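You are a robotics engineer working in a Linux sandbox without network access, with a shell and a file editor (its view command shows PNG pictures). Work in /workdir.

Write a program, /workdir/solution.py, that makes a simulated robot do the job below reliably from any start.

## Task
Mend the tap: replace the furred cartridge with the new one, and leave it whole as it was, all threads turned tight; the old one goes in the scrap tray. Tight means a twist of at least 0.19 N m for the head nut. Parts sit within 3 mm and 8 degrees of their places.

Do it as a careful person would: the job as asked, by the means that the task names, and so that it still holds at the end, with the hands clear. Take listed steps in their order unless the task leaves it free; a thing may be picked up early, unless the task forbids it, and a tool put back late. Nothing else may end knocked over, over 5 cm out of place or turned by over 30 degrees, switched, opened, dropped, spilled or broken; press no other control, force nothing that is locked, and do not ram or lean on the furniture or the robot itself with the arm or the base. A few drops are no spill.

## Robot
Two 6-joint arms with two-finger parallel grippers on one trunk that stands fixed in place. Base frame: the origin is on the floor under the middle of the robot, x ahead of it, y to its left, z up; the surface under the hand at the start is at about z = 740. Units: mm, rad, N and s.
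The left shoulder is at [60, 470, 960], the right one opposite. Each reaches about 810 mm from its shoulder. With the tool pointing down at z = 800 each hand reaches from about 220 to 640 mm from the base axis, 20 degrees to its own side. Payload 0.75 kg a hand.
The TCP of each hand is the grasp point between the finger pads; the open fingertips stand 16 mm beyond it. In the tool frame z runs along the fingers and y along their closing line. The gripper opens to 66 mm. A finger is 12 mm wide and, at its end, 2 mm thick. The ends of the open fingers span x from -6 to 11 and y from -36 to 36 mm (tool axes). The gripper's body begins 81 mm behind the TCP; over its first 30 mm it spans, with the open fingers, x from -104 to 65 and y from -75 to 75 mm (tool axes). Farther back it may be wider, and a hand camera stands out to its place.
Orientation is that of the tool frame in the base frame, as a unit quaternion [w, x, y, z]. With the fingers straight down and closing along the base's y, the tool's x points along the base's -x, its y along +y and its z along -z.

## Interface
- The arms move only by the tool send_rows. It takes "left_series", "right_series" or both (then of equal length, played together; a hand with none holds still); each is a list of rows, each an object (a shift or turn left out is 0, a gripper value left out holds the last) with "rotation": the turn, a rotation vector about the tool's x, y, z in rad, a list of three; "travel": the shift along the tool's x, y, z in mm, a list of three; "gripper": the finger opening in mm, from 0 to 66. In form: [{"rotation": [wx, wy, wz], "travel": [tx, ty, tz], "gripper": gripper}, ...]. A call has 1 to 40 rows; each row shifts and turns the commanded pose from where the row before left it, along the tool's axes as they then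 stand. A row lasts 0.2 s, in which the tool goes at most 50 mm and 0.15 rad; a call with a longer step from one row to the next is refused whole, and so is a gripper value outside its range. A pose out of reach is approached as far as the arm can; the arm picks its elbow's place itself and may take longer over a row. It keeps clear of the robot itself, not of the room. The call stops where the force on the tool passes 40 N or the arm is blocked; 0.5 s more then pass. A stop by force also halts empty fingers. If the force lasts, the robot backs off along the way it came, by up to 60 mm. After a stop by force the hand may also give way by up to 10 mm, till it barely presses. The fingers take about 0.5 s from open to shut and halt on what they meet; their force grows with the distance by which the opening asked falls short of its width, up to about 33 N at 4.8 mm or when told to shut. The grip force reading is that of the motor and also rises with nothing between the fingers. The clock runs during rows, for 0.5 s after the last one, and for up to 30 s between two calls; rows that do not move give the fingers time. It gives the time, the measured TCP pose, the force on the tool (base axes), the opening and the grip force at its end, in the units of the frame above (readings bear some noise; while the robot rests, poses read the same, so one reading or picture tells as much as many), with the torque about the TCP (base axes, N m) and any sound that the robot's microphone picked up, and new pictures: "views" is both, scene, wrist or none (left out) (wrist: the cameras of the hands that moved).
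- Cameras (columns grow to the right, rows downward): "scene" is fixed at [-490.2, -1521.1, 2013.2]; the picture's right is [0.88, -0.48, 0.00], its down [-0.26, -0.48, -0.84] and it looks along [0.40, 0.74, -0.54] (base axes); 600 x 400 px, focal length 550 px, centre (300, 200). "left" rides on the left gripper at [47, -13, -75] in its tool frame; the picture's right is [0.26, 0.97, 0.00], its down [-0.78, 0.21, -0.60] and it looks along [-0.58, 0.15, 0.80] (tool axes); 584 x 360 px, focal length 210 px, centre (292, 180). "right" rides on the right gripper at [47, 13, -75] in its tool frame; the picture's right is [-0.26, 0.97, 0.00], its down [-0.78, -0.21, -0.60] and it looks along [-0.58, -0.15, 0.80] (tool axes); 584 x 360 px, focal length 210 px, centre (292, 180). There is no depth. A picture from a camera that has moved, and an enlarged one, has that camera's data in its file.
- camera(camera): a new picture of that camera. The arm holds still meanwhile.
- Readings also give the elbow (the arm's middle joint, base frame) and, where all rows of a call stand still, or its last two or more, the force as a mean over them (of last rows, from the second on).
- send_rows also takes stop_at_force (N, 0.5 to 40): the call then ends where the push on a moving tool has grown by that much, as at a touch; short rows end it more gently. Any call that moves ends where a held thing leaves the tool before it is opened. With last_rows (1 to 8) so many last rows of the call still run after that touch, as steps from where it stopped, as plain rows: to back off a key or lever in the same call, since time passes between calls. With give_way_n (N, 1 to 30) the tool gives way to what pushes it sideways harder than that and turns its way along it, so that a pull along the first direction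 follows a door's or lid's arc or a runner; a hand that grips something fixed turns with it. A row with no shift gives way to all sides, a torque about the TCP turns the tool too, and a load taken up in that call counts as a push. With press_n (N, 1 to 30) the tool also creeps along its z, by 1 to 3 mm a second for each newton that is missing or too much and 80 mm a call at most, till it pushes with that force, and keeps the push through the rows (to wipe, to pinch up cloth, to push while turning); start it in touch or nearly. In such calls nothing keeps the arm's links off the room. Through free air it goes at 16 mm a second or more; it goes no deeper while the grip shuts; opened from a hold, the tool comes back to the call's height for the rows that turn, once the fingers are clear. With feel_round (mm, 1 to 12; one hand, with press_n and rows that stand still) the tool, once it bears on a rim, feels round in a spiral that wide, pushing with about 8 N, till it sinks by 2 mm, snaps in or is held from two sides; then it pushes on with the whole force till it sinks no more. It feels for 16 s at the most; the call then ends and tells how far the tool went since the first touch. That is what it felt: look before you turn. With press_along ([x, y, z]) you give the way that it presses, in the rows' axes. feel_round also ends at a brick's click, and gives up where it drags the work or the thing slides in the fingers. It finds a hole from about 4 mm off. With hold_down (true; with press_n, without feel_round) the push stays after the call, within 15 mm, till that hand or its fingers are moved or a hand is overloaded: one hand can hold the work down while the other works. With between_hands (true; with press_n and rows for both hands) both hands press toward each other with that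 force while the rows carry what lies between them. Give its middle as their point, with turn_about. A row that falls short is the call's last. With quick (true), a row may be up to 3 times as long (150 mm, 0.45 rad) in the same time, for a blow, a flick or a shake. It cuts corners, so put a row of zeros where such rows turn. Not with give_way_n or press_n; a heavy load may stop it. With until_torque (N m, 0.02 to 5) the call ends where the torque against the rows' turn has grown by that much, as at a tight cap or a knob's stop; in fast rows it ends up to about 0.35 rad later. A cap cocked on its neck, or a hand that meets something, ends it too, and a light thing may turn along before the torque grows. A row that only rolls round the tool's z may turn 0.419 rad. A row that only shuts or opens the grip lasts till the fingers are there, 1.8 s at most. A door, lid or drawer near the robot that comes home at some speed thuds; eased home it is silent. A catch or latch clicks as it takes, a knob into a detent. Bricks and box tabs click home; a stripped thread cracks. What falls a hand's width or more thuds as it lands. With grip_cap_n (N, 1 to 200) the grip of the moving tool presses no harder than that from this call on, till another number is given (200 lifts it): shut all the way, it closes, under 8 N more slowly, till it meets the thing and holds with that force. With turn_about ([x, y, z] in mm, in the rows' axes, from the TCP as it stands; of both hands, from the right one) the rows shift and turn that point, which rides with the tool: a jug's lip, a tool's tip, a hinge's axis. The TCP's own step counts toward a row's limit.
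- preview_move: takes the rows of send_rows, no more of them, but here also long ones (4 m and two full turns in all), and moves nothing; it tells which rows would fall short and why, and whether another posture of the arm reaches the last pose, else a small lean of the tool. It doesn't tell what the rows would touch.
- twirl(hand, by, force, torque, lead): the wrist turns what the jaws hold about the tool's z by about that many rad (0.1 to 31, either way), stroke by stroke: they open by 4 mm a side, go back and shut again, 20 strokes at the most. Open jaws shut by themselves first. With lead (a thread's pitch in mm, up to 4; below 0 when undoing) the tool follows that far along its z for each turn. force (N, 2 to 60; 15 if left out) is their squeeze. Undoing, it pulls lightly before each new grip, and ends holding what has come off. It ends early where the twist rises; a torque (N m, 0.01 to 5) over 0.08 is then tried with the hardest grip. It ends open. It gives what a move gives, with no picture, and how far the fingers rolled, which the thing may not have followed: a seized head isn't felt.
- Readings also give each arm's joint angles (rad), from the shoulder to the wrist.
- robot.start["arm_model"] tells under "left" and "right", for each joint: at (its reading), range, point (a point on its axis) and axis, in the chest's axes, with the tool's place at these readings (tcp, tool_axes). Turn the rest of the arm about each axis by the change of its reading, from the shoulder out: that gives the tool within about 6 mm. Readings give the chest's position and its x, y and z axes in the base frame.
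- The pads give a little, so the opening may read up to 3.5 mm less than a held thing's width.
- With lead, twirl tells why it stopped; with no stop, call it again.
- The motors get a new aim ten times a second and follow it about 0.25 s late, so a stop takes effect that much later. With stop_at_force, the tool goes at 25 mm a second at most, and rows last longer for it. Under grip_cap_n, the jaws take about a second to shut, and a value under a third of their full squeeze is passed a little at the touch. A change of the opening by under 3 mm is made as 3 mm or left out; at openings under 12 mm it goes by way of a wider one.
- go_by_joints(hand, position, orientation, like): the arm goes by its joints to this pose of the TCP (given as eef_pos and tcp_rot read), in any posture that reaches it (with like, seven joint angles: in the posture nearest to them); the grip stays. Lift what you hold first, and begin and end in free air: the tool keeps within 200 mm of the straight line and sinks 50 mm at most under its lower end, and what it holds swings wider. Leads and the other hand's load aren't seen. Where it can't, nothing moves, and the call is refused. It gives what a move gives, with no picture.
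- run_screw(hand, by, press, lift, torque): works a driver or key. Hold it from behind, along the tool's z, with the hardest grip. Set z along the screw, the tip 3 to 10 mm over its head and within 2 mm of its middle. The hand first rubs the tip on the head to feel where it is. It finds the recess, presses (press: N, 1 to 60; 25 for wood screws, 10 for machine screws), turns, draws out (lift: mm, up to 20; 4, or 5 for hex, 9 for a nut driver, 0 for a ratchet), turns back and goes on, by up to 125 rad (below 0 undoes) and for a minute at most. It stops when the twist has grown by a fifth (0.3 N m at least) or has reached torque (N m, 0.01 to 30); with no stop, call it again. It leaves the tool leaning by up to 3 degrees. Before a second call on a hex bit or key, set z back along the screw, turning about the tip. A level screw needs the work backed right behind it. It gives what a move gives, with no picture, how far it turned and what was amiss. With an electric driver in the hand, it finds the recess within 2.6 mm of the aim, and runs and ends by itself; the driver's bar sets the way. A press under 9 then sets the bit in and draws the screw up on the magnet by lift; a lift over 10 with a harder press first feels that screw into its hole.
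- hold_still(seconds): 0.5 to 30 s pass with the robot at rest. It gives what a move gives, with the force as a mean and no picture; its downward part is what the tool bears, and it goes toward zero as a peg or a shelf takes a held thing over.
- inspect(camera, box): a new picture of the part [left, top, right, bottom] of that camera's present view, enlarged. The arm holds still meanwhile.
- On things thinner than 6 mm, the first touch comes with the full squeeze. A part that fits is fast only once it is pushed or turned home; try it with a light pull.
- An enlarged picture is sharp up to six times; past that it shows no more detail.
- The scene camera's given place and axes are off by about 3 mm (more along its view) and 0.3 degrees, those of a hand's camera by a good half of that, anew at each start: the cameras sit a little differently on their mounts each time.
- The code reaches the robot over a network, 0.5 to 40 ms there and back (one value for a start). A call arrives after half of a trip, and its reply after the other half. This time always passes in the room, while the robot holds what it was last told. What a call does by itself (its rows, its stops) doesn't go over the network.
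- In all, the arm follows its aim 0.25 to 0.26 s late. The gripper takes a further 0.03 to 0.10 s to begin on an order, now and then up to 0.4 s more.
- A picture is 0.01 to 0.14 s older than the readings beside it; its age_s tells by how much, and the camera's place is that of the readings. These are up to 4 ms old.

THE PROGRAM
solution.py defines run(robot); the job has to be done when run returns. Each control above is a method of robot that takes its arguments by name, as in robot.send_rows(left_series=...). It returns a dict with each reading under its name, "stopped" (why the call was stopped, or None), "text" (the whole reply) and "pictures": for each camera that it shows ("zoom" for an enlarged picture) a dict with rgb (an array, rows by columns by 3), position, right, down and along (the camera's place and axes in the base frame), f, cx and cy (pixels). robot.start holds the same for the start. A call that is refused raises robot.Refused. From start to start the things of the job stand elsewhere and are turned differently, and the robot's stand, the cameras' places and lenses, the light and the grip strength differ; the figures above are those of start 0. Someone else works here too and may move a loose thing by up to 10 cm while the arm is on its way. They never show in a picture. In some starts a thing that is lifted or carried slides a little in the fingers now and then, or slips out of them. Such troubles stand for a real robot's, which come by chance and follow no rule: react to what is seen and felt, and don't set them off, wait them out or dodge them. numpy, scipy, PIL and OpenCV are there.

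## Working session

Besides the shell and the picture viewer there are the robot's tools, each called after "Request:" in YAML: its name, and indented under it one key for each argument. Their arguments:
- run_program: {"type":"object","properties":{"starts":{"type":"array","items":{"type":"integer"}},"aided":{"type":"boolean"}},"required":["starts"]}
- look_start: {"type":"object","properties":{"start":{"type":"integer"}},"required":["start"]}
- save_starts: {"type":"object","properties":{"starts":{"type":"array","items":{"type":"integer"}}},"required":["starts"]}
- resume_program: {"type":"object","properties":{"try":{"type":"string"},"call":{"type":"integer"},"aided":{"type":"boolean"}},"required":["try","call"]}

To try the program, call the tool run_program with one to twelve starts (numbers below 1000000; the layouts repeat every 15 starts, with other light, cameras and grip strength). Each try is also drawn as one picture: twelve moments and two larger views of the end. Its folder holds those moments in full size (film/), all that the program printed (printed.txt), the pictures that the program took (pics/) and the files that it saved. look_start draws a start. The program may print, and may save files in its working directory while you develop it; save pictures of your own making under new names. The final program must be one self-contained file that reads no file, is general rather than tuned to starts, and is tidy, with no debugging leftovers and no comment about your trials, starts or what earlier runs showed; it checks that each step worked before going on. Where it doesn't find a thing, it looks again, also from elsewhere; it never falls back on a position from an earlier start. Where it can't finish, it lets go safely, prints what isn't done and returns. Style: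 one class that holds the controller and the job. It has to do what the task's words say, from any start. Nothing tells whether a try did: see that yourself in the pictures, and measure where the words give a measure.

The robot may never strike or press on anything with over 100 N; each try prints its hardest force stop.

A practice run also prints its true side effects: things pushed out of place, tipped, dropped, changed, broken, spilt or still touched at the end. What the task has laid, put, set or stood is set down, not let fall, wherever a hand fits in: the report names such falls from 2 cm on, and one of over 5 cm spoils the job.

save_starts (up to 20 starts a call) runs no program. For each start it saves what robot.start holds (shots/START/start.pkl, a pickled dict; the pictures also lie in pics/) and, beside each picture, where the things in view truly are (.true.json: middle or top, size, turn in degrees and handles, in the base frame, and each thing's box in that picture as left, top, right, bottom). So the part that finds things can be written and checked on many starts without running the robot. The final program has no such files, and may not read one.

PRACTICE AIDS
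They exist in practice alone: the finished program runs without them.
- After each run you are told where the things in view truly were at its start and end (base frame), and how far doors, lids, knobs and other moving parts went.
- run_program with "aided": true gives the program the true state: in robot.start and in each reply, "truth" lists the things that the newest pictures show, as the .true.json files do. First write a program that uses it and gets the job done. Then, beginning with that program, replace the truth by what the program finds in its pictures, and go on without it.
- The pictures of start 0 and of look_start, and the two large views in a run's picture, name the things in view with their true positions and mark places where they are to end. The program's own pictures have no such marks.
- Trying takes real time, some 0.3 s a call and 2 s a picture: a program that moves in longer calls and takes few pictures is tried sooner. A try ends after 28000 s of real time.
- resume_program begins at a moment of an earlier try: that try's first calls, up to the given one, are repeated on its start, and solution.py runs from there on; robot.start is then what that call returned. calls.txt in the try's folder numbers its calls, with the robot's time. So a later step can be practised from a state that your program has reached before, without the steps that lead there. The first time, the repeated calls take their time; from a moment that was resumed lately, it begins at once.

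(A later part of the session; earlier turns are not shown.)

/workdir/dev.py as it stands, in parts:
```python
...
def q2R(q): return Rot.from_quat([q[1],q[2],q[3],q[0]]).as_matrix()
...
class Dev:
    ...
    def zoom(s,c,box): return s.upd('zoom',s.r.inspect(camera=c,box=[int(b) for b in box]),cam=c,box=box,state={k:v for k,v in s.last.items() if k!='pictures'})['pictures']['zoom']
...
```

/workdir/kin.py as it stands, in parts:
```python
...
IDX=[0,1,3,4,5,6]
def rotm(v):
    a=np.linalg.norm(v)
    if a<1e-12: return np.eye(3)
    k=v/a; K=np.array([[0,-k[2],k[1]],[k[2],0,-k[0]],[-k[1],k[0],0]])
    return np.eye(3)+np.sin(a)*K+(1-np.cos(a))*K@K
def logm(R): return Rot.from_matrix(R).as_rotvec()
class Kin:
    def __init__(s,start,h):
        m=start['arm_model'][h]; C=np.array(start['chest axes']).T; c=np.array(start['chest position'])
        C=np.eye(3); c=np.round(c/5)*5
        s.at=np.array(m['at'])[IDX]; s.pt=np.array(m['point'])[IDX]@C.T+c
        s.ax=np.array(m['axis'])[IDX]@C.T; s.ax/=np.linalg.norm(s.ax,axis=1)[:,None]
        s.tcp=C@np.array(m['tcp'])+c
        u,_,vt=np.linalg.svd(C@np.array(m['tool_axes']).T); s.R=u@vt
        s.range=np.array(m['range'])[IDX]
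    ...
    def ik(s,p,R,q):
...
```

View /tmp/a.png

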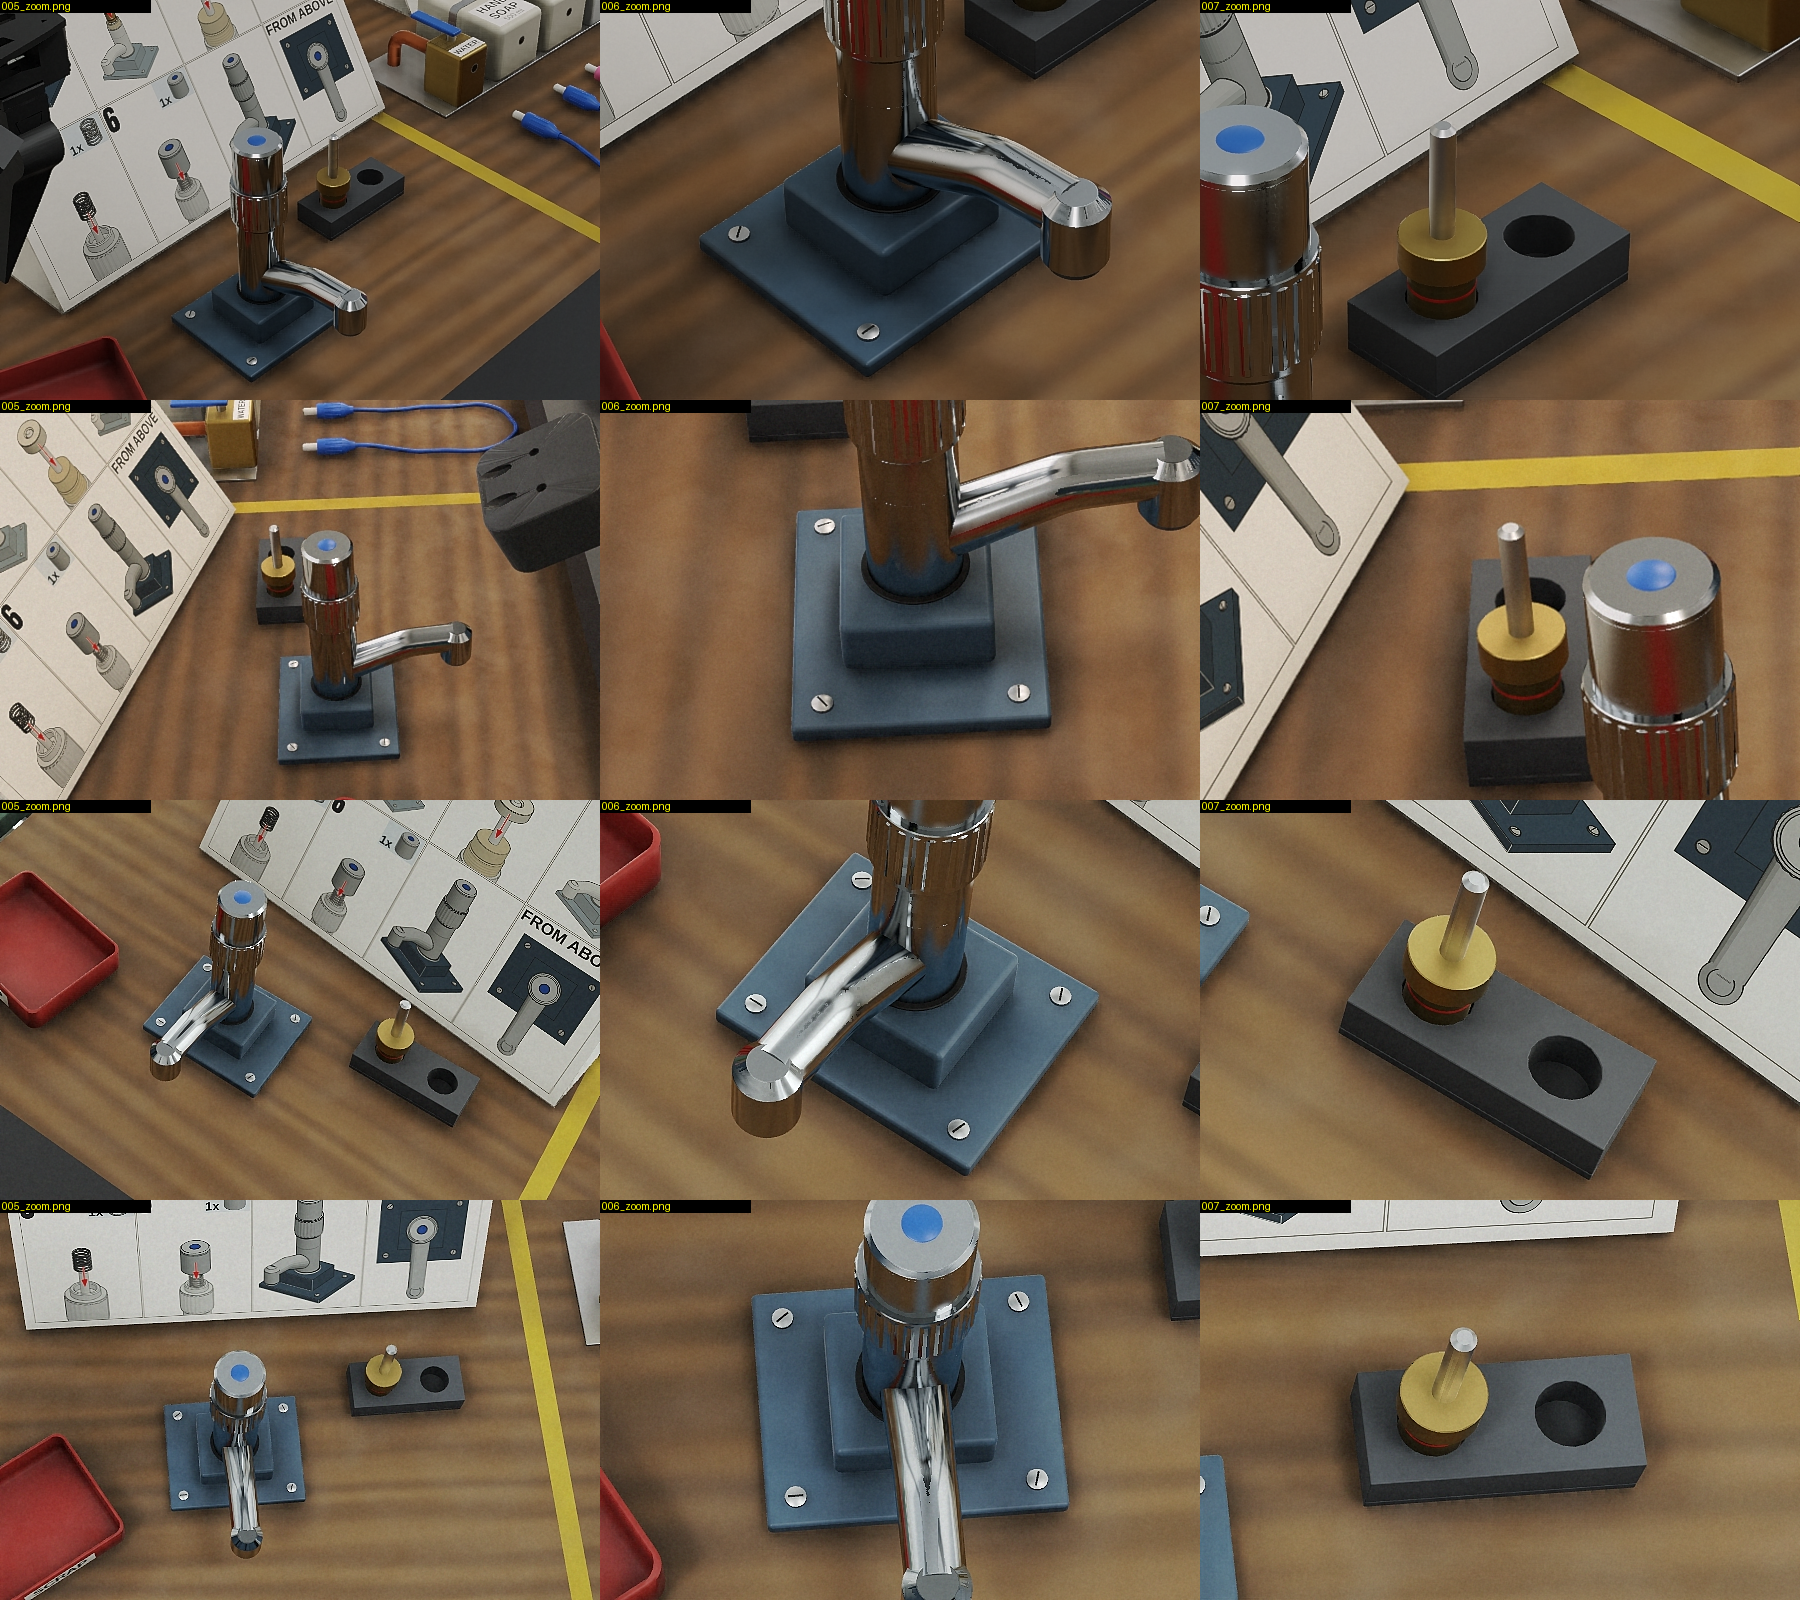

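```bash
cd /workdir; cat > vis.py <<'E'
import numpy as np, cv2, json
from kin import rotm, logm
def load(f):
    f=f.replace('.png','')
    c=json.load(open(f+'.json')); c={k:np.array(v) if isinstance(v,list) else v for k,v in c.items()}
    c['rgb']=cv2.imread(f+'.png')[:,:,::-1].copy(); return c
def campose(c):
    u,_,vt=np.linalg.svd(np.array([c['right'],c['down'],c['along']]).T)
    return np.array(c['position'],float),u@vt
def proj(c,p,R,P):
    d=(np.asarray(P,float)-p)@R
    return d[...,:2]/d[...,2:]*c['f']+[c['cx']-0.5,c['cy']-0.5]
def ramp(x,a,b): return np.clip((x-a)/(b-a),0,1)
def warm(c): return np.log((c[...,0]+6)/(c[...,2]+6))
def lum(c): return c.mean(-1)
def wood(c): return ramp(warm(c),.2,.45)
def blue(c): return ramp(warm(c),-.1,-.3)
def grey(c): return ramp(np.abs(warm(c)),.4,.22)
def yellow(c): return ramp(warm(c),.25,.45)*ramp(c[...,1]/(c[...,0]+1),.7,.78)
KINDS={
 'plate':lambda i,o: blue(i)*wood(o)*ramp(warm(o)-warm(i),.3,1.6),
 'holder':lambda i,o: grey(i)*wood(o)*ramp(warm(o)-warm(i),.2,1.),
 'screw':lambda i,o: blue(o)*ramp(lum(i)/(lum(o)+1),1.1,2.5)*ramp(warm(i),-.45,-.25),
 'hole':lambda i,o: grey(o)*ramp(lum(o)/(lum(i)+3),1.1,3.),
 'dot':lambda i,o: ramp(warm(i),-.3,-.6)*ramp(warm(o)-warm(i),.2,1.3),
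 'flange':lambda i,o: yellow(i)*ramp(lum(i)/(lum(o)+3),1.1,2.5),
}
def circle(c,r,n=24):
    a=(np.arange(n)+.5)*2*np.pi/n; N=np.c_[np.cos(a),np.sin(a),0*a]
    return np.asarray(c,float)+r*N,N
def box(c,hx,hy,z0,z1,eye,bevel=0.,step=5):
    Ps=[];Ns=[]
    for n,h,l in (((1,0,0),hx,hy),((-1,0,0),hx,hy),((0,1,0),hy,hx),((0,-1,0),hy,hx)):
        n=np.array(n,float); t=np.cross([0,0,1],n); s=np.linspace(-l+4,l-4,int(round(2*l/step/4))*4)
        C=np.array([c[0],c[1],0])+n*(h-bevel)
        C[2]=z0+bevel if (eye-C)@n>bevel else z1-bevel
        m=np.cross(t,eye-C); m*=np.sign(m@n)/np.linalg.norm(m)
        Ps.append(C+bevel*m+s[:,None]*t); Ns.append(np.tile(n,(len(s),1)))
    return np.vstack(Ps),np.vstack(Ns)
def normals(c,p,R,P,N):
    u=proj(c,p,R,P); t=proj(c,p,R,P+np.cross([0,0,1],N)*.1)-u
    t/=np.linalg.norm(t,axis=1)[:,None]+1e-12; n=np.c_[t[:,1],-t[:,0]]
    n*=np.sign(((proj(c,p,R,P+N*.1)-u)*n).sum(1))[:,None]
    return u,n
def search(c,u,n,kind,L,w=3):
    if 'smooth' not in c: c['smooth']=cv2.GaussianBlur(c['rgb'].astype(np.float32),(0,0),.8)
    im=c['smooth']; k=np.arange(-L-w-1,L+w+2)
    U=(u[:,None]+n[:,None]*k[None,:,None]).astype(np.float32)
    S=cv2.remap(im,U[...,0],U[...,1],cv2.INTER_LINEAR,borderMode=cv2.BORDER_REPLICATE)
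    ins=(U[...,0]>0)&(U[...,0]<im.shape[1]-1)&(U[...,1]>0)&(U[...,1]<im.shape[0]-1)
    m=2*L+1
    I=(S[:,0:m]+S[:,1:m+1])/2; O=(S[:,2*w+1:2*w+1+m]+S[:,2*w+2:2*w+2+m])/2
    d=I-O; d/=np.linalg.norm(d,axis=-1,keepdims=True)+1e-6
    G=((S[:,w:w+m]-S[:,w+2:w+2+m])*d).sum(-1)
    sc=KINDS[kind](I,O)*ins[:,:m]*ins[:,-m:]
    j=(np.sqrt(sc)*np.maximum(G,0)).argmax(1); r=np.arange(len(u))
    Sj=S[r[:,None],j[:,None]+np.arange(2*w+3)]
    g=np.maximum(((Sj[:,:-1]-Sj[:,1:])*d[r,j][:,None]).sum(-1),0)
    g=np.maximum(g-.3*g.max(1,keepdims=True),0)
    off=j-L+(g*(np.arange(2*w+2)-w-.5)).sum(1)/(g.sum(1)+1e-9)
    return off,sc[r,j]>.12
E
cat > cal.py <<'E'
import numpy as np,cv2,glob
from vis import *
from scipy.optimize import least_squares
np.set_printoptions(precision=2,suppress=True,linewidth=200)
G=dict(px=50,py=60,pz=6,bev=1.5,sx=38,sy=48,sz=6.5,sr=4.5,hx=22,hy=50,hz=22,hcy=-158,hcx=50,holey=-181,holer=14,dotz=181,dotr=7,flz=52,flr=15)
def model(g,eye):
    M=[('plate',*box((0,0),g['px'],g['py'],0,g['pz'],eye,g['bev']))]
    for a in (1,-1):
        for b in (1,-1): M.append(('screw',*circle((a*g['sx'],b*g['sy'],g['sz']),g['sr'],12)))
    M.append(('holder',*box((g['hcx'],g['hcy']),g['hx'],g['hy'],0,g['hz'],eye,0,step=5.2)))
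    M.append(('hole',*circle((50,g['holey'],g['hz']),g['holer'])))
    M.append(('dot',*circle((0,0,g['dotz']),g['dotr'])))
    M.append(('flange',*circle((50,-135,g['flz']),g['flr'])))
    return M
taps={1:(446,-40),4:(396,-40),5:(396,-40),11:(396,-40),14:(446,-90)}
views=[]
for s,t in taps.items():
    cs=[load(f) for f in sorted(glob.glob(f'runs/005_start{s}/pics/*zoom.png'))]
    p,R=campose(cs[0]); views.append([cs,p-[t[0],t[1],740],R,np.zeros(6)])
def pose(v,x): 
    Q=rotm(x[3:]/200); return Q@(v[1])+x[:3],Q@v[2]
def draw(v,g,out):
    ims=[]
    for c in v[0]:
        p,R=pose(v,v[3]); im=cv2.resize(np.clip(c['rgb'][:,:,::-1]*1.4,0,255).astype(np.uint8),None,fx=1.5,fy=1.5)
        for k,P,N in model(g,p):
            u,n=normals(c,p,R,P,N); off,ok=search(c,u,n,k,3)
            for a,o in zip(u,ok): cv2.circle(im,tuple(np.round(((a+.5)*1.5-.5)*16).astype(int)),20,(0,255,0) if o else (0,0,255),-1,cv2.LINE_AA,4)
        ims.append(im)
    cv2.imwrite(out,np.vstack([np.hstack(ims[:2]),np.hstack(ims[2:4])]))
keys=list(G)
for it,(Lmm,free) in enumerate([(10,0),(8,0),(5,0),(5,1),(4,1),(3,1),(2,1),(1.5,1),(1.2,1),(1.2,1)]):
    obs=[]
    for vi,v in enumerate(views):
        p,R=pose(v,v[3]); 
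        for c in v[0]:
            sc=c['f']/np.linalg.norm(p)
            for mi,(k,P,N) in enumerate(model(G,p)):
                u,n=normals(c,p,R,P,N); off,ok=search(c,u,n,k,int(Lmm*sc)+1)
                if ok.any(): obs.append((vi,c,mi,ok,(u+n*off[:,None])[ok],n[ok],sc))
    x0=np.r_[np.concatenate([v[3] for v in views]),[G[k] for k in keys]]
    nv=len(views)*6
    def res(x):
        g=dict(zip(keys,x[nv:])); r=[]; Ms=[];ps=[]
        for vi,v in enumerate(views):
            ps.append(pose(v,x[6*vi:6*vi+6])); Ms.append(model(g,ps[-1][0]))
        for vi,c,mi,ok,t,n,sc in obs:
            r.append(((proj(c,*ps[vi],Ms[vi][mi][1][ok])-t)*n).sum(1)/sc)
        for vi,v in enumerate(views): r.append(x[6*vi+3:6*vi+6]*.1); r.append(x[6*vi:6*vi+3]*.02)
        r.append((x[nv:]-x0[nv:])*(.3 if free else 30))
        return np.concatenate(r)
    s=least_squares(res,x0,loss='soft_l1' if it<5 else 'cauchy',f_scale=max(.15,Lmm/10),max_nfev=15)
    for vi,v in enumerate(views): v[3]=s.x[6*vi:6*vi+6]
    G=dict(zip(keys,s.x[nv:])); print(it,np.median(np.abs(s.fun)).round(3),len(s.fun),{k:round(float(a),2) for k,a in G.items()})
for v in views: print(v[3])
draw(views[3],G,'/tmp/a.png')
E
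time python3 cal.py
```

```text
0 0.374 2049 {'px': 49.97, 'py': 59.94, 'pz': 6.16, 'bev': 1.58, 'sx': 38.0, 'sy': 48.0, 'sz': 6.52, 'sr': 3.5, 'hx': 21.69, 'hy': 49.91, 'hz': 22.08, 'hcy': -158.89, 'hcx': 50.02, 'holey': -183.77, 'holer': 12.3, 'dotz': 180.99, 'dotr': 6.35, 'flz': 50.41, 'flr': 15.01}
1 0.247 2199 {'px': 49.97, 'py': 59.92, 'pz': 6.17, 'bev': 1.57, 'sx': 37.99, 'sy': 47.98, 'sz': 7.24, 'sr': 3.97, 'hx': 21.67, 'hy': 49.85, 'hz': 22.08, 'hcy': -159.0, 'hcx': 50.02, 'holey': -183.91, 'holer': 12.54, 'dotz': 181.0, 'dotr': 6.66, 'flz': 49.62, 'flr': 15.19}
2 0.202 2171 {'px': 49.98, 'py': 59.91, 'pz': 6.18, 'bev': 1.55, 'sx': 37.99, 'sy': 47.96, 'sz': 7.8, 'sr': 4.12, 'hx': 21.65, 'hy': 49.81, 'hz': 22.07, 'hcy': -159.13, 'hcx': 50.02, 'holey': -184.09, 'holer': 12.6, 'dotz': 181.0, 'dotr': 6.75, 'flz': 49.46, 'flr': 15.27}
3 0.141 2176 {'px': 49.62, 'py': 59.67, 'pz': 9.82, 'bev': 2.55, 'sx': 37.93, 'sy': 47.95, 'sz': 9.95, 'sr': 4.21, 'hx': 21.51, 'hy': 49.62, 'hz': 22.47, 'hcy': -159.91, 'hcx': 50.21, 'holey': -184.95, 'holer': 12.74, 'dotz': 183.03, 'dotr': 6.82, 'flz': 50.07, 'flr': 15.43}
4 0.134 2181 {'px': 49.65, 'py': 59.69, 'pz': 9.76, 'bev': 2.56, 'sx': 37.93, 'sy': 47.95, 'sz': 9.91, 'sr': 4.21, 'hx': 21.51, 'hy': 49.63, 'hz': 22.42, 'hcy': -159.91, 'hcx': 50.24, 'holey': -184.97, 'holer': 12.76, 'dotz': 183.09, 'dotr': 6.83, 'flz': 50.08, 'flr': 15.43}
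5 0.086 2178 {'px': 49.75, 'py': 59.76, 'pz': 8.42, 'bev': 1.66, 'sx': 37.94, 'sy': 47.95, 'sz': 9.37, 'sr': 4.23, 'hx': 21.82, 'hy': 49.79, 'hz': 21.79, 'hcy': -159.82, 'hcx': 50.01, 'holey': -184.96, 'holer': 12.75, 'dotz': 182.58, 'dotr': 6.87, 'flz': 49.54, 'flr': 15.44}
6 0.078 2158 {'px': 49.75, 'py': 59.79, 'pz': 8.17, 'bev': 1.44, 'sx': 37.95, 'sy': 47.96, 'sz': 9.25, 'sr': 4.23, 'hx': 21.85, 'hy': 49.82, 'hz': 21.7, 'hcy': -159.82, 'hcx': 49.98, 'holey': -184.96, 'holer': 12.76, 'dotz': 182.42, 'dotr': 6.89, 'flz': 49.45, 'flr': 15.44}
7 0.073 2151 {'px': 49.77, 'py': 59.82, 'pz': 8.03, 'bev': 1.37, 'sx': 37.96, 'sy': 47.97, 'sz': 9.18, 'sr': 4.23, 'hx': 21.88, 'hy': 49.85, 'hz': 21.64, 'hcy': -159.83, 'hcx': 49.96, 'holey': -184.97, 'holer': 12.76, 'dotz': 182.32, 'dotr': 6.9, 'flz': 49.39, 'flr': 15.44}
8 0.071 2145 {'px': 49.76, 'py': 59.81, 'pz': 8.01, 'bev': 1.34, 'sx': 37.96, 'sy': 47.97, 'sz': 9.17, 'sr': 4.24, 'hx': 21.88, 'hy': 49.86, 'hz': 21.65, 'hcy': -159.83, 'hcx': 49.96, 'holey': -184.98, 'holer': 12.76, 'dotz': 182.3, 'dotr': 6.9, 'flz': 49.38, 'flr': 15.45}
9 0.072 2145 {'px': 49.76, 'py': 59.81, 'pz': 8.01, 'bev': 1.33, 'sx': 37.96, 'sy': 47.97, 'sz': 9.17, 'sr': 4.24, 'hx': 21.88, 'hy': 49.86, 'hz': 21.64, 'hcy': -159.84, 'hcx': 49.96, 'holey': -184.98, 'holer': 12.76, 'dotz': 182.3, 'dotr': 6.9, 'flz': 49.39, 'flr': 15.45}
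[ 234.39   93.04 -139.96    0.15  -76.8   -26.85]
[ 1.37 -6.3   5.29 -0.51 -0.32 -0.4 ]
[ 6.42  2.78  4.02  0.45 -0.04  0.9 ]
[-2.49  1.86 -0.2  -0.33  0.01  0.46]
[-2.01  3.    1.42  0.18  0.89 -0.23]
real	0m29.137s
user	0m37.972s
sys	0m0.207s
```

View /tmp/a.png

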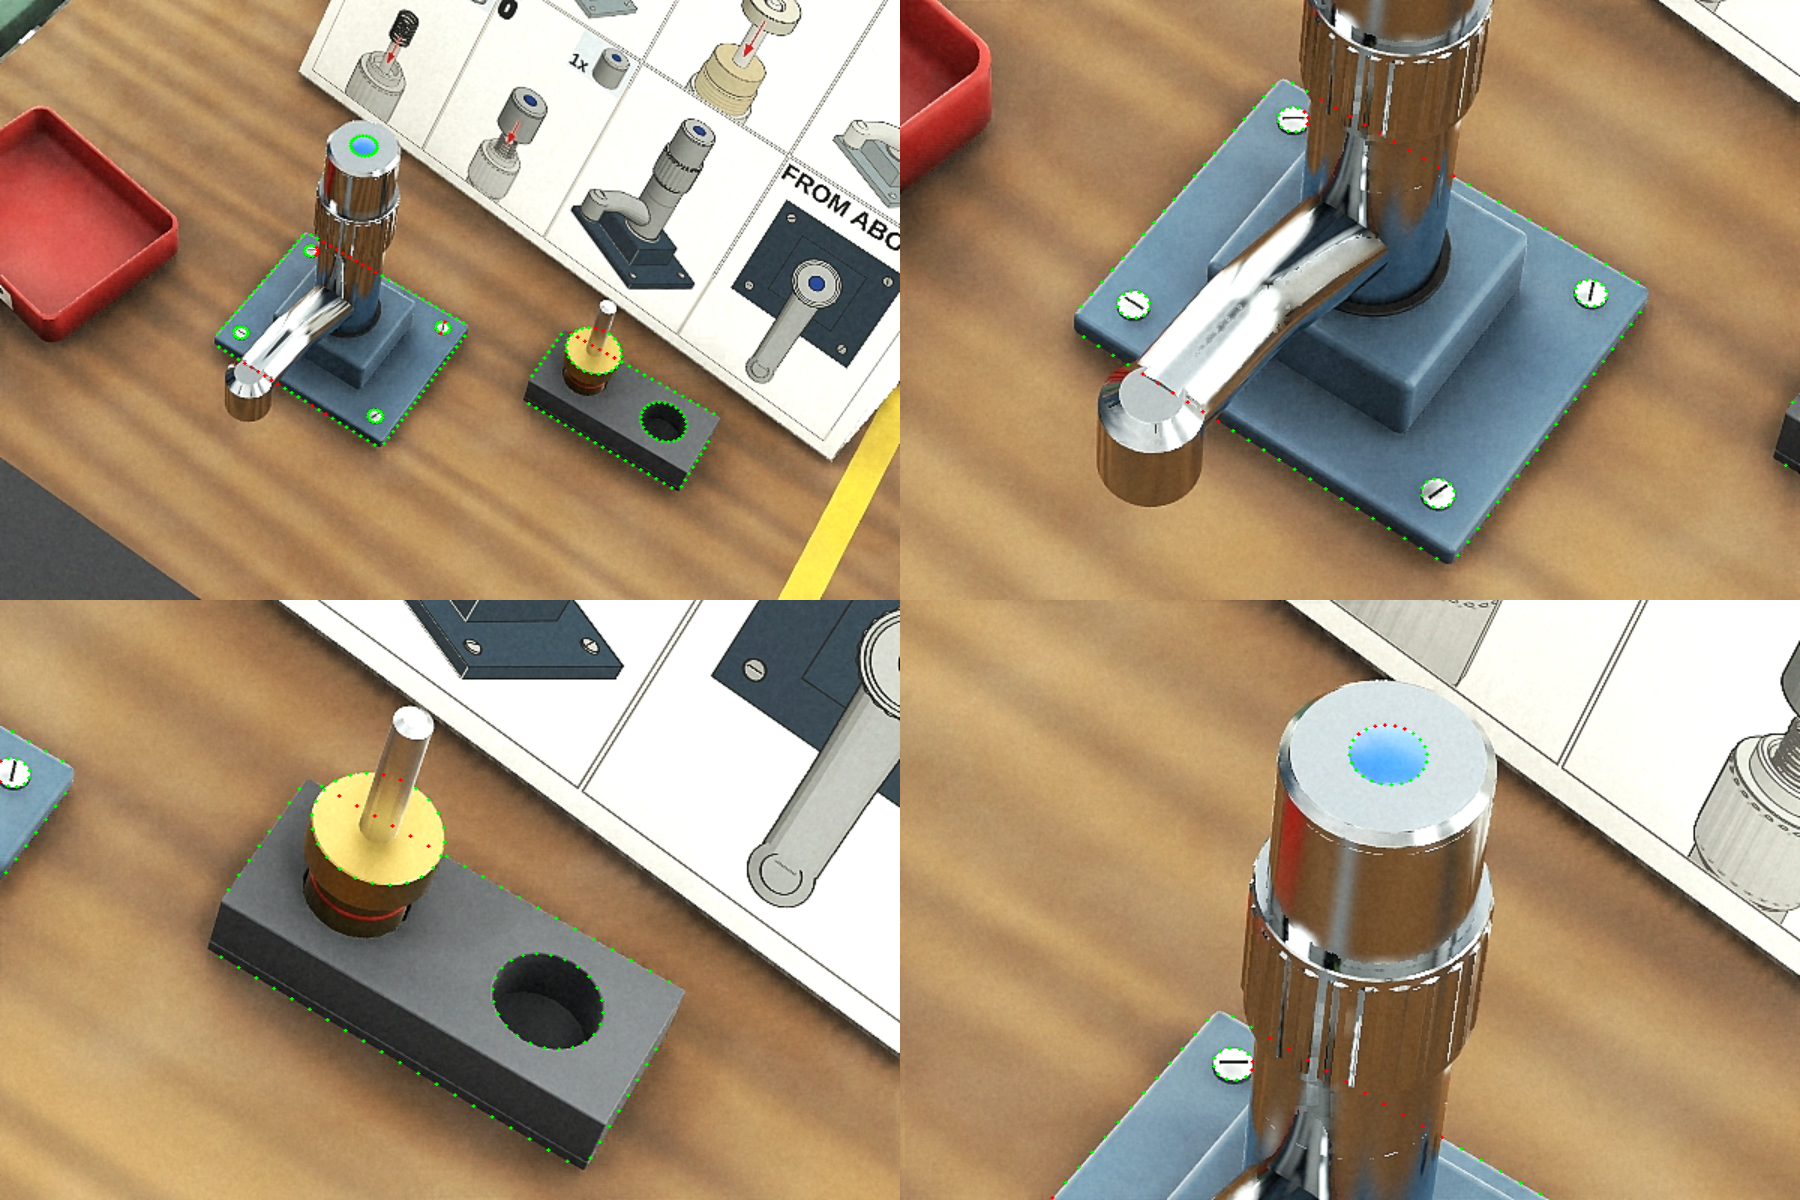

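```bash
cd /workdir; cat >> vis.py <<'E'
def model(eye,dot=True,flange=True):
    M=[('plate',*box((0,0),49.8,59.8,0,8.1,eye,1.4))]
    M.append(('screw',*map(np.vstack,zip(*[circle((a*38,b*48,9.3),4.25,12) for a in (1,-1) for b in (1,-1)]))))
    M.append(('holder',*box((50,-159.9),21.9,49.9,0,21.8,eye,0,step=5.2)))
    M.append(('hole',*circle((50,-185,21.8),12.75)))
    if dot: M.append(('dot',*circle((0,0,182.4),6.9)))
    if flange: M.append(('flange',*circle((50,-135,49.5),15.45)))
    return M
def fit(cs,p,R,mk,reach=(12,8,5,3,2,1.5,1),sp=20,sr=.08):
    p0,R0=p.copy(),R.copy()
    for L in reach:
        obs=[]
        for c in cs:
            for k,P,N in mk(p):
                front=(P-p)@R[:,2]>30
                if not front.any(): continue
                P,N=P[front],N[front]
                sc=c['f']/np.mean((P-p)@R[:,2])
                u,n=normals(c,p,R,P,N); off,ok=search(c,u,n,k,int(L*sc)+1,3 if sc>1.5 else 2)
                if ok.any(): obs.append((P[ok],((u+n*off[:,None])[ok]-[c['cx']-.5,c['cy']-.5])/c['f'],n[ok],np.full(ok.sum(),np.hypot(.15,.25/sc)*sc/c['f'])))
        if not obs: return p,R,0,9,None
        P,U,n,sg=[np.concatenate(a) for a in zip(*obs)]
        for it in range(4):
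            d=(P-p)@R; r=((d[:,:2]/d[:,2:]-U)*n).sum(1)/sg
            g=np.c_[n,-(d[:,:2]/d[:,2:]*n).sum(1)]/d[:,2:]@R.T/sg[:,None]
            J=np.c_[-g,np.cross(g,P-p)]
            w=1/(1+(r/(2*max(1,L/1.5)))**2)**2/ max(1,L/1.5)**2/4
            W=np.diag([sp**-2]*3+[sr**-2]*3); H=J.T@(J*w[:,None])
            x=-np.linalg.solve(H+W,J.T@(w*r)+W@np.r_[p-p0,logm(R@R0.T)])
            p=p+x[:3]; R=rotm(x[3:])@R
    return p,R,(np.abs(r)<3).sum(),np.median(np.abs(r)),np.linalg.inv(H+W)
def ortho(c,p,R,x0,x1,y0,y1,z,res):
    X,Y=np.meshgrid(np.arange(x0,x1,res),np.arange(y0,y1,res),indexing='ij')
    P=np.dstack([X,Y,np.full(X.shape,z)]); u=proj(c,p,R,P).astype(np.float32)
    ok=((P-p)@R[:,2]>1)&(u[...,0]>=0)&(u[...,1]>=0)&(u[...,0]<c['rgb'].shape[1]-1)&(u[...,1]<c['rgb'].shape[0]-1)
    return cv2.remap(c['rgb'],u[...,0],u[...,1],cv2.INTER_LINEAR).astype(np.float32),ok
def coarse(c,p,R,span=60):
    res=2.5; im,ok=ortho(c,p,R,-80-span,100+span,-230-span,90+span,8,res)
    X,Y=np.meshgrid(np.arange(-80,100,res),np.arange(-230,90,res),indexing='ij')
    pl=(np.abs(X)<50)&(np.abs(Y)<60); ring=(np.abs(X)<68)&(np.abs(Y)<78)&~pl
    ho=(np.abs(X-50)<22)&(np.abs(Y+160)<50); hr=(np.abs(X-50)<38)&(np.abs(Y+160)<66)&~ho
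    f=lambda a,t: cv2.matchTemplate((a*ok).astype(np.float32),t.astype(np.float32),cv2.TM_CCORR)
    s=f(blue(im),pl*1.-ring)+f(wood(im),(ring|hr)*.5-(pl|ho))
    i,j=np.unravel_index(s.argmax(),s.shape)
    return p-[i*res-span,j*res-span,0]
def overlay(c,p,R,M):
    im=c['rgb'][:,:,::-1].copy()
    for k,P,N in M:
        u,n=normals(c,p,R,P,N); off,ok=search(c,u,n,k,2,2)
        for a,o in zip(u,ok):
            if np.abs(a).max()<2000: cv2.circle(im,tuple(np.round(a*16).astype(int)),14,(0,255,0) if o else (0,0,255),-1,cv2.LINE_AA,4)
    return im
def sheet(ims,out,cols=3):
    h=max(i.shape[0] for i in ims); w=max(i.shape[1] for i in ims)
    W=np.zeros((h*((len(ims)+cols-1)//cols),w*cols,3),np.uint8)
    for k,i in enumerate(ims): W[h*(k//cols):h*(k//cols)+i.shape[0],w*(k%cols):w*(k%cols)+i.shape[1]]=i
    cv2.imwrite(out,W)
E
cat > an4.py <<'E'
import pickle,sys,time
from vis import *
from kin import *
from dev import q2R
np.set_printoptions(precision=2,suppress=True,linewidth=200)
for run,s,tap in (('003_start1',1,[446,-40,740]),('004_start0',0,[396,-90,740])):
    log=pickle.load(open(f'runs/{run}/log.pkl','rb')); tap=np.array(tap); ims=[]
    st=pickle.load(open(f'shots/{s}/start.pkl','rb')); K=Kin(st,'right')
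    for a,b in zip(log,log[1:]):
        if a['name']=='cam' and b['name']=='zoom' and b['cam']=='right':
            c=a['r']['pictures']['right']; z=b['r']['pictures']['zoom']; S=a['state']
            pr,Rr=campose(c); t=time.time()
            p=coarse(c,pr-tap,Rr)
            p,R,n,med,C=fit([c,z],p,Rr,model)
            Q=R@Rr.T; tcp=np.array(S['right_eef_pos']); tt=p+tap+Q@(tcp-pr)
            q=np.array(S['right_joint angles'])[IDX]; q=K.ik(tcp,q2R(S['right_tcp_rot']),q)
            q2=K.ik(tt,Q@q2R(S['right_tcp_rot']),q)
            print(tcp,'d',tt-tcp,'rot',np.degrees(logm(Q)),'dq',((q2-q)*1000).round(0),n,med.round(2),np.sqrt(np.diag(C))*[1,1,1,57,57,57],round(time.time()-t,2))
            ims+= [overlay(z,p,R,model(p))]
sheet(ims[:9],'/tmp/a.png')
E
python3 an4.py
```

```text
[ 406.7  -74.7 1059. ] d [ 0.45  6.73 -5.53] rot [ 0.05 -0.45  4.57] dq [ 10.  57. -93.  -7.  30. -73.] 385 0.47 [0.24 0.22 0.19 0.03 0.04 0.03] 0.12
[ 414.9  -68.1 1045. ] d [1.76 8.06 0.64] rot [ 0.94 -1.32  4.56] dq [  9.  20. -39.  -6.  -9. -73.] 379 0.45 [0.23 0.21 0.18 0.03 0.04 0.03] 0.09
[437.6 -48.2 973. ] d [-0.19  4.98 -1.14] rot [ 0.98 -1.27  4.62] dq [  8. -45.  92.  -4. -75. -74.] 354 0.49 [0.18 0.16 0.14 0.03 0.03 0.03] 0.08
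[ 391.6  -88.5 1022.2] d [ 2.98  2.18 -0.36] rot [-3.18 -3.36  6.29] dq [ 30.  18. -28. -82.  11. -91.] 399 0.59 [0.18 0.17 0.17 0.03 0.03 0.02] 0.1
[ 363.6 -121.   990.2] d [ 4.59  1.33 -0.2 ] rot [-3.19 -3.31  7.38] dq [ 29.  15. -21. -81.   7. -93.] 339 0.62 [0.22 0.23 0.16 0.04 0.04 0.04] 0.08
[391.9 -88.2 980.3] d [ 7.27 -1.37 -0.01] rot [-2.94 -3.39  7.87] dq [   6.   11.  -17.  -51.    2. -127.] 114 0.6 [0.72 0.58 0.27 0.1  0.13 0.07] 0.07
[ 366.  -158.4  971.9] d [ 4.11  0.68 -2.16] rot [-3.62 -3.77  8.19] dq [ 29.  17. -22. -82.   9. -94.] 176 0.84 [0.41 0.56 0.25 0.1  0.08 0.08] 0.07
[398.3 -95.4 965.8] d [ 3.12  2.28 -0.31] rot [-3.32 -3.37  7.27] dq [ 31.  16. -23. -82.   9. -91.] 348 0.62 [0.15 0.13 0.15 0.03 0.03 0.03] 0.08
[401.8 -91.5 967.2] d [ 2.93  2.12 -0.51] rot [-3.36 -3.37  7.14] dq [ 31.  16. -23. -83.   9. -90.] 321 0.64 [0.14 0.13 0.15 0.03 0.03 0.03] 0.11
[397.3 -93.3 958.5] d [ 2.8   2.1  -0.21] rot [-3.26 -3.34  7.31] dq [ 31.  14. -21. -83.   8. -90.] 338 0.67 [0.15 0.13 0.14 0.03 0.03 0.03] 0.1
[395.9 -87.2 966.4] d [ 2.84  2.53 -0.39] rot [-3.29 -3.41  7.18] dq [ 31.  17. -25. -82.  10. -90.] 334 0.58 [0.15 0.13 0.15 0.03 0.03 0.03] 0.09
[394.2 -89.5 959.8] d [ 2.64  2.33 -0.5 ] rot [-3.25 -3.38  7.29] dq [ 31.  15. -21. -83.   8. -90.] 338 0.56 [0.16 0.13 0.14 0.03 0.03 0.03] 0.08
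[392.5 -92.6 969.4] d [ 3.03  2.21 -0.39] rot [-3.21 -3.33  7.18] dq [ 31.  16. -23. -83.   9. -91.] 363 0.67 [0.16 0.14 0.14 0.03 0.03 0.03] 0.09
[395.2 -90.  959.8] d [ 3.03  2.19 -0.36] rot [-3.3  -3.41  7.31] dq [ 31.  15. -23. -83.   9. -91.] 341 0.61 [0.16 0.13 0.14 0.03 0.03 0.03] 0.1
[395.3 -89.9 959.7] d [ 3.02  2.25 -0.29] rot [-3.32 -3.39  7.33] dq [ 31.  16. -24. -83.  10. -91.] 265 0.66 [0.17 0.13 0.2  0.03 0.04 0.04] 0.09
[395.4 -89.9 959.6] d [ 3.19  2.15 -0.43] rot [-3.29 -3.33  7.32] dq [ 30.  16. -24. -82.  10. -92.] 222 0.54 [0.19 0.13 0.22 0.03 0.05 0.05] 0.1
```

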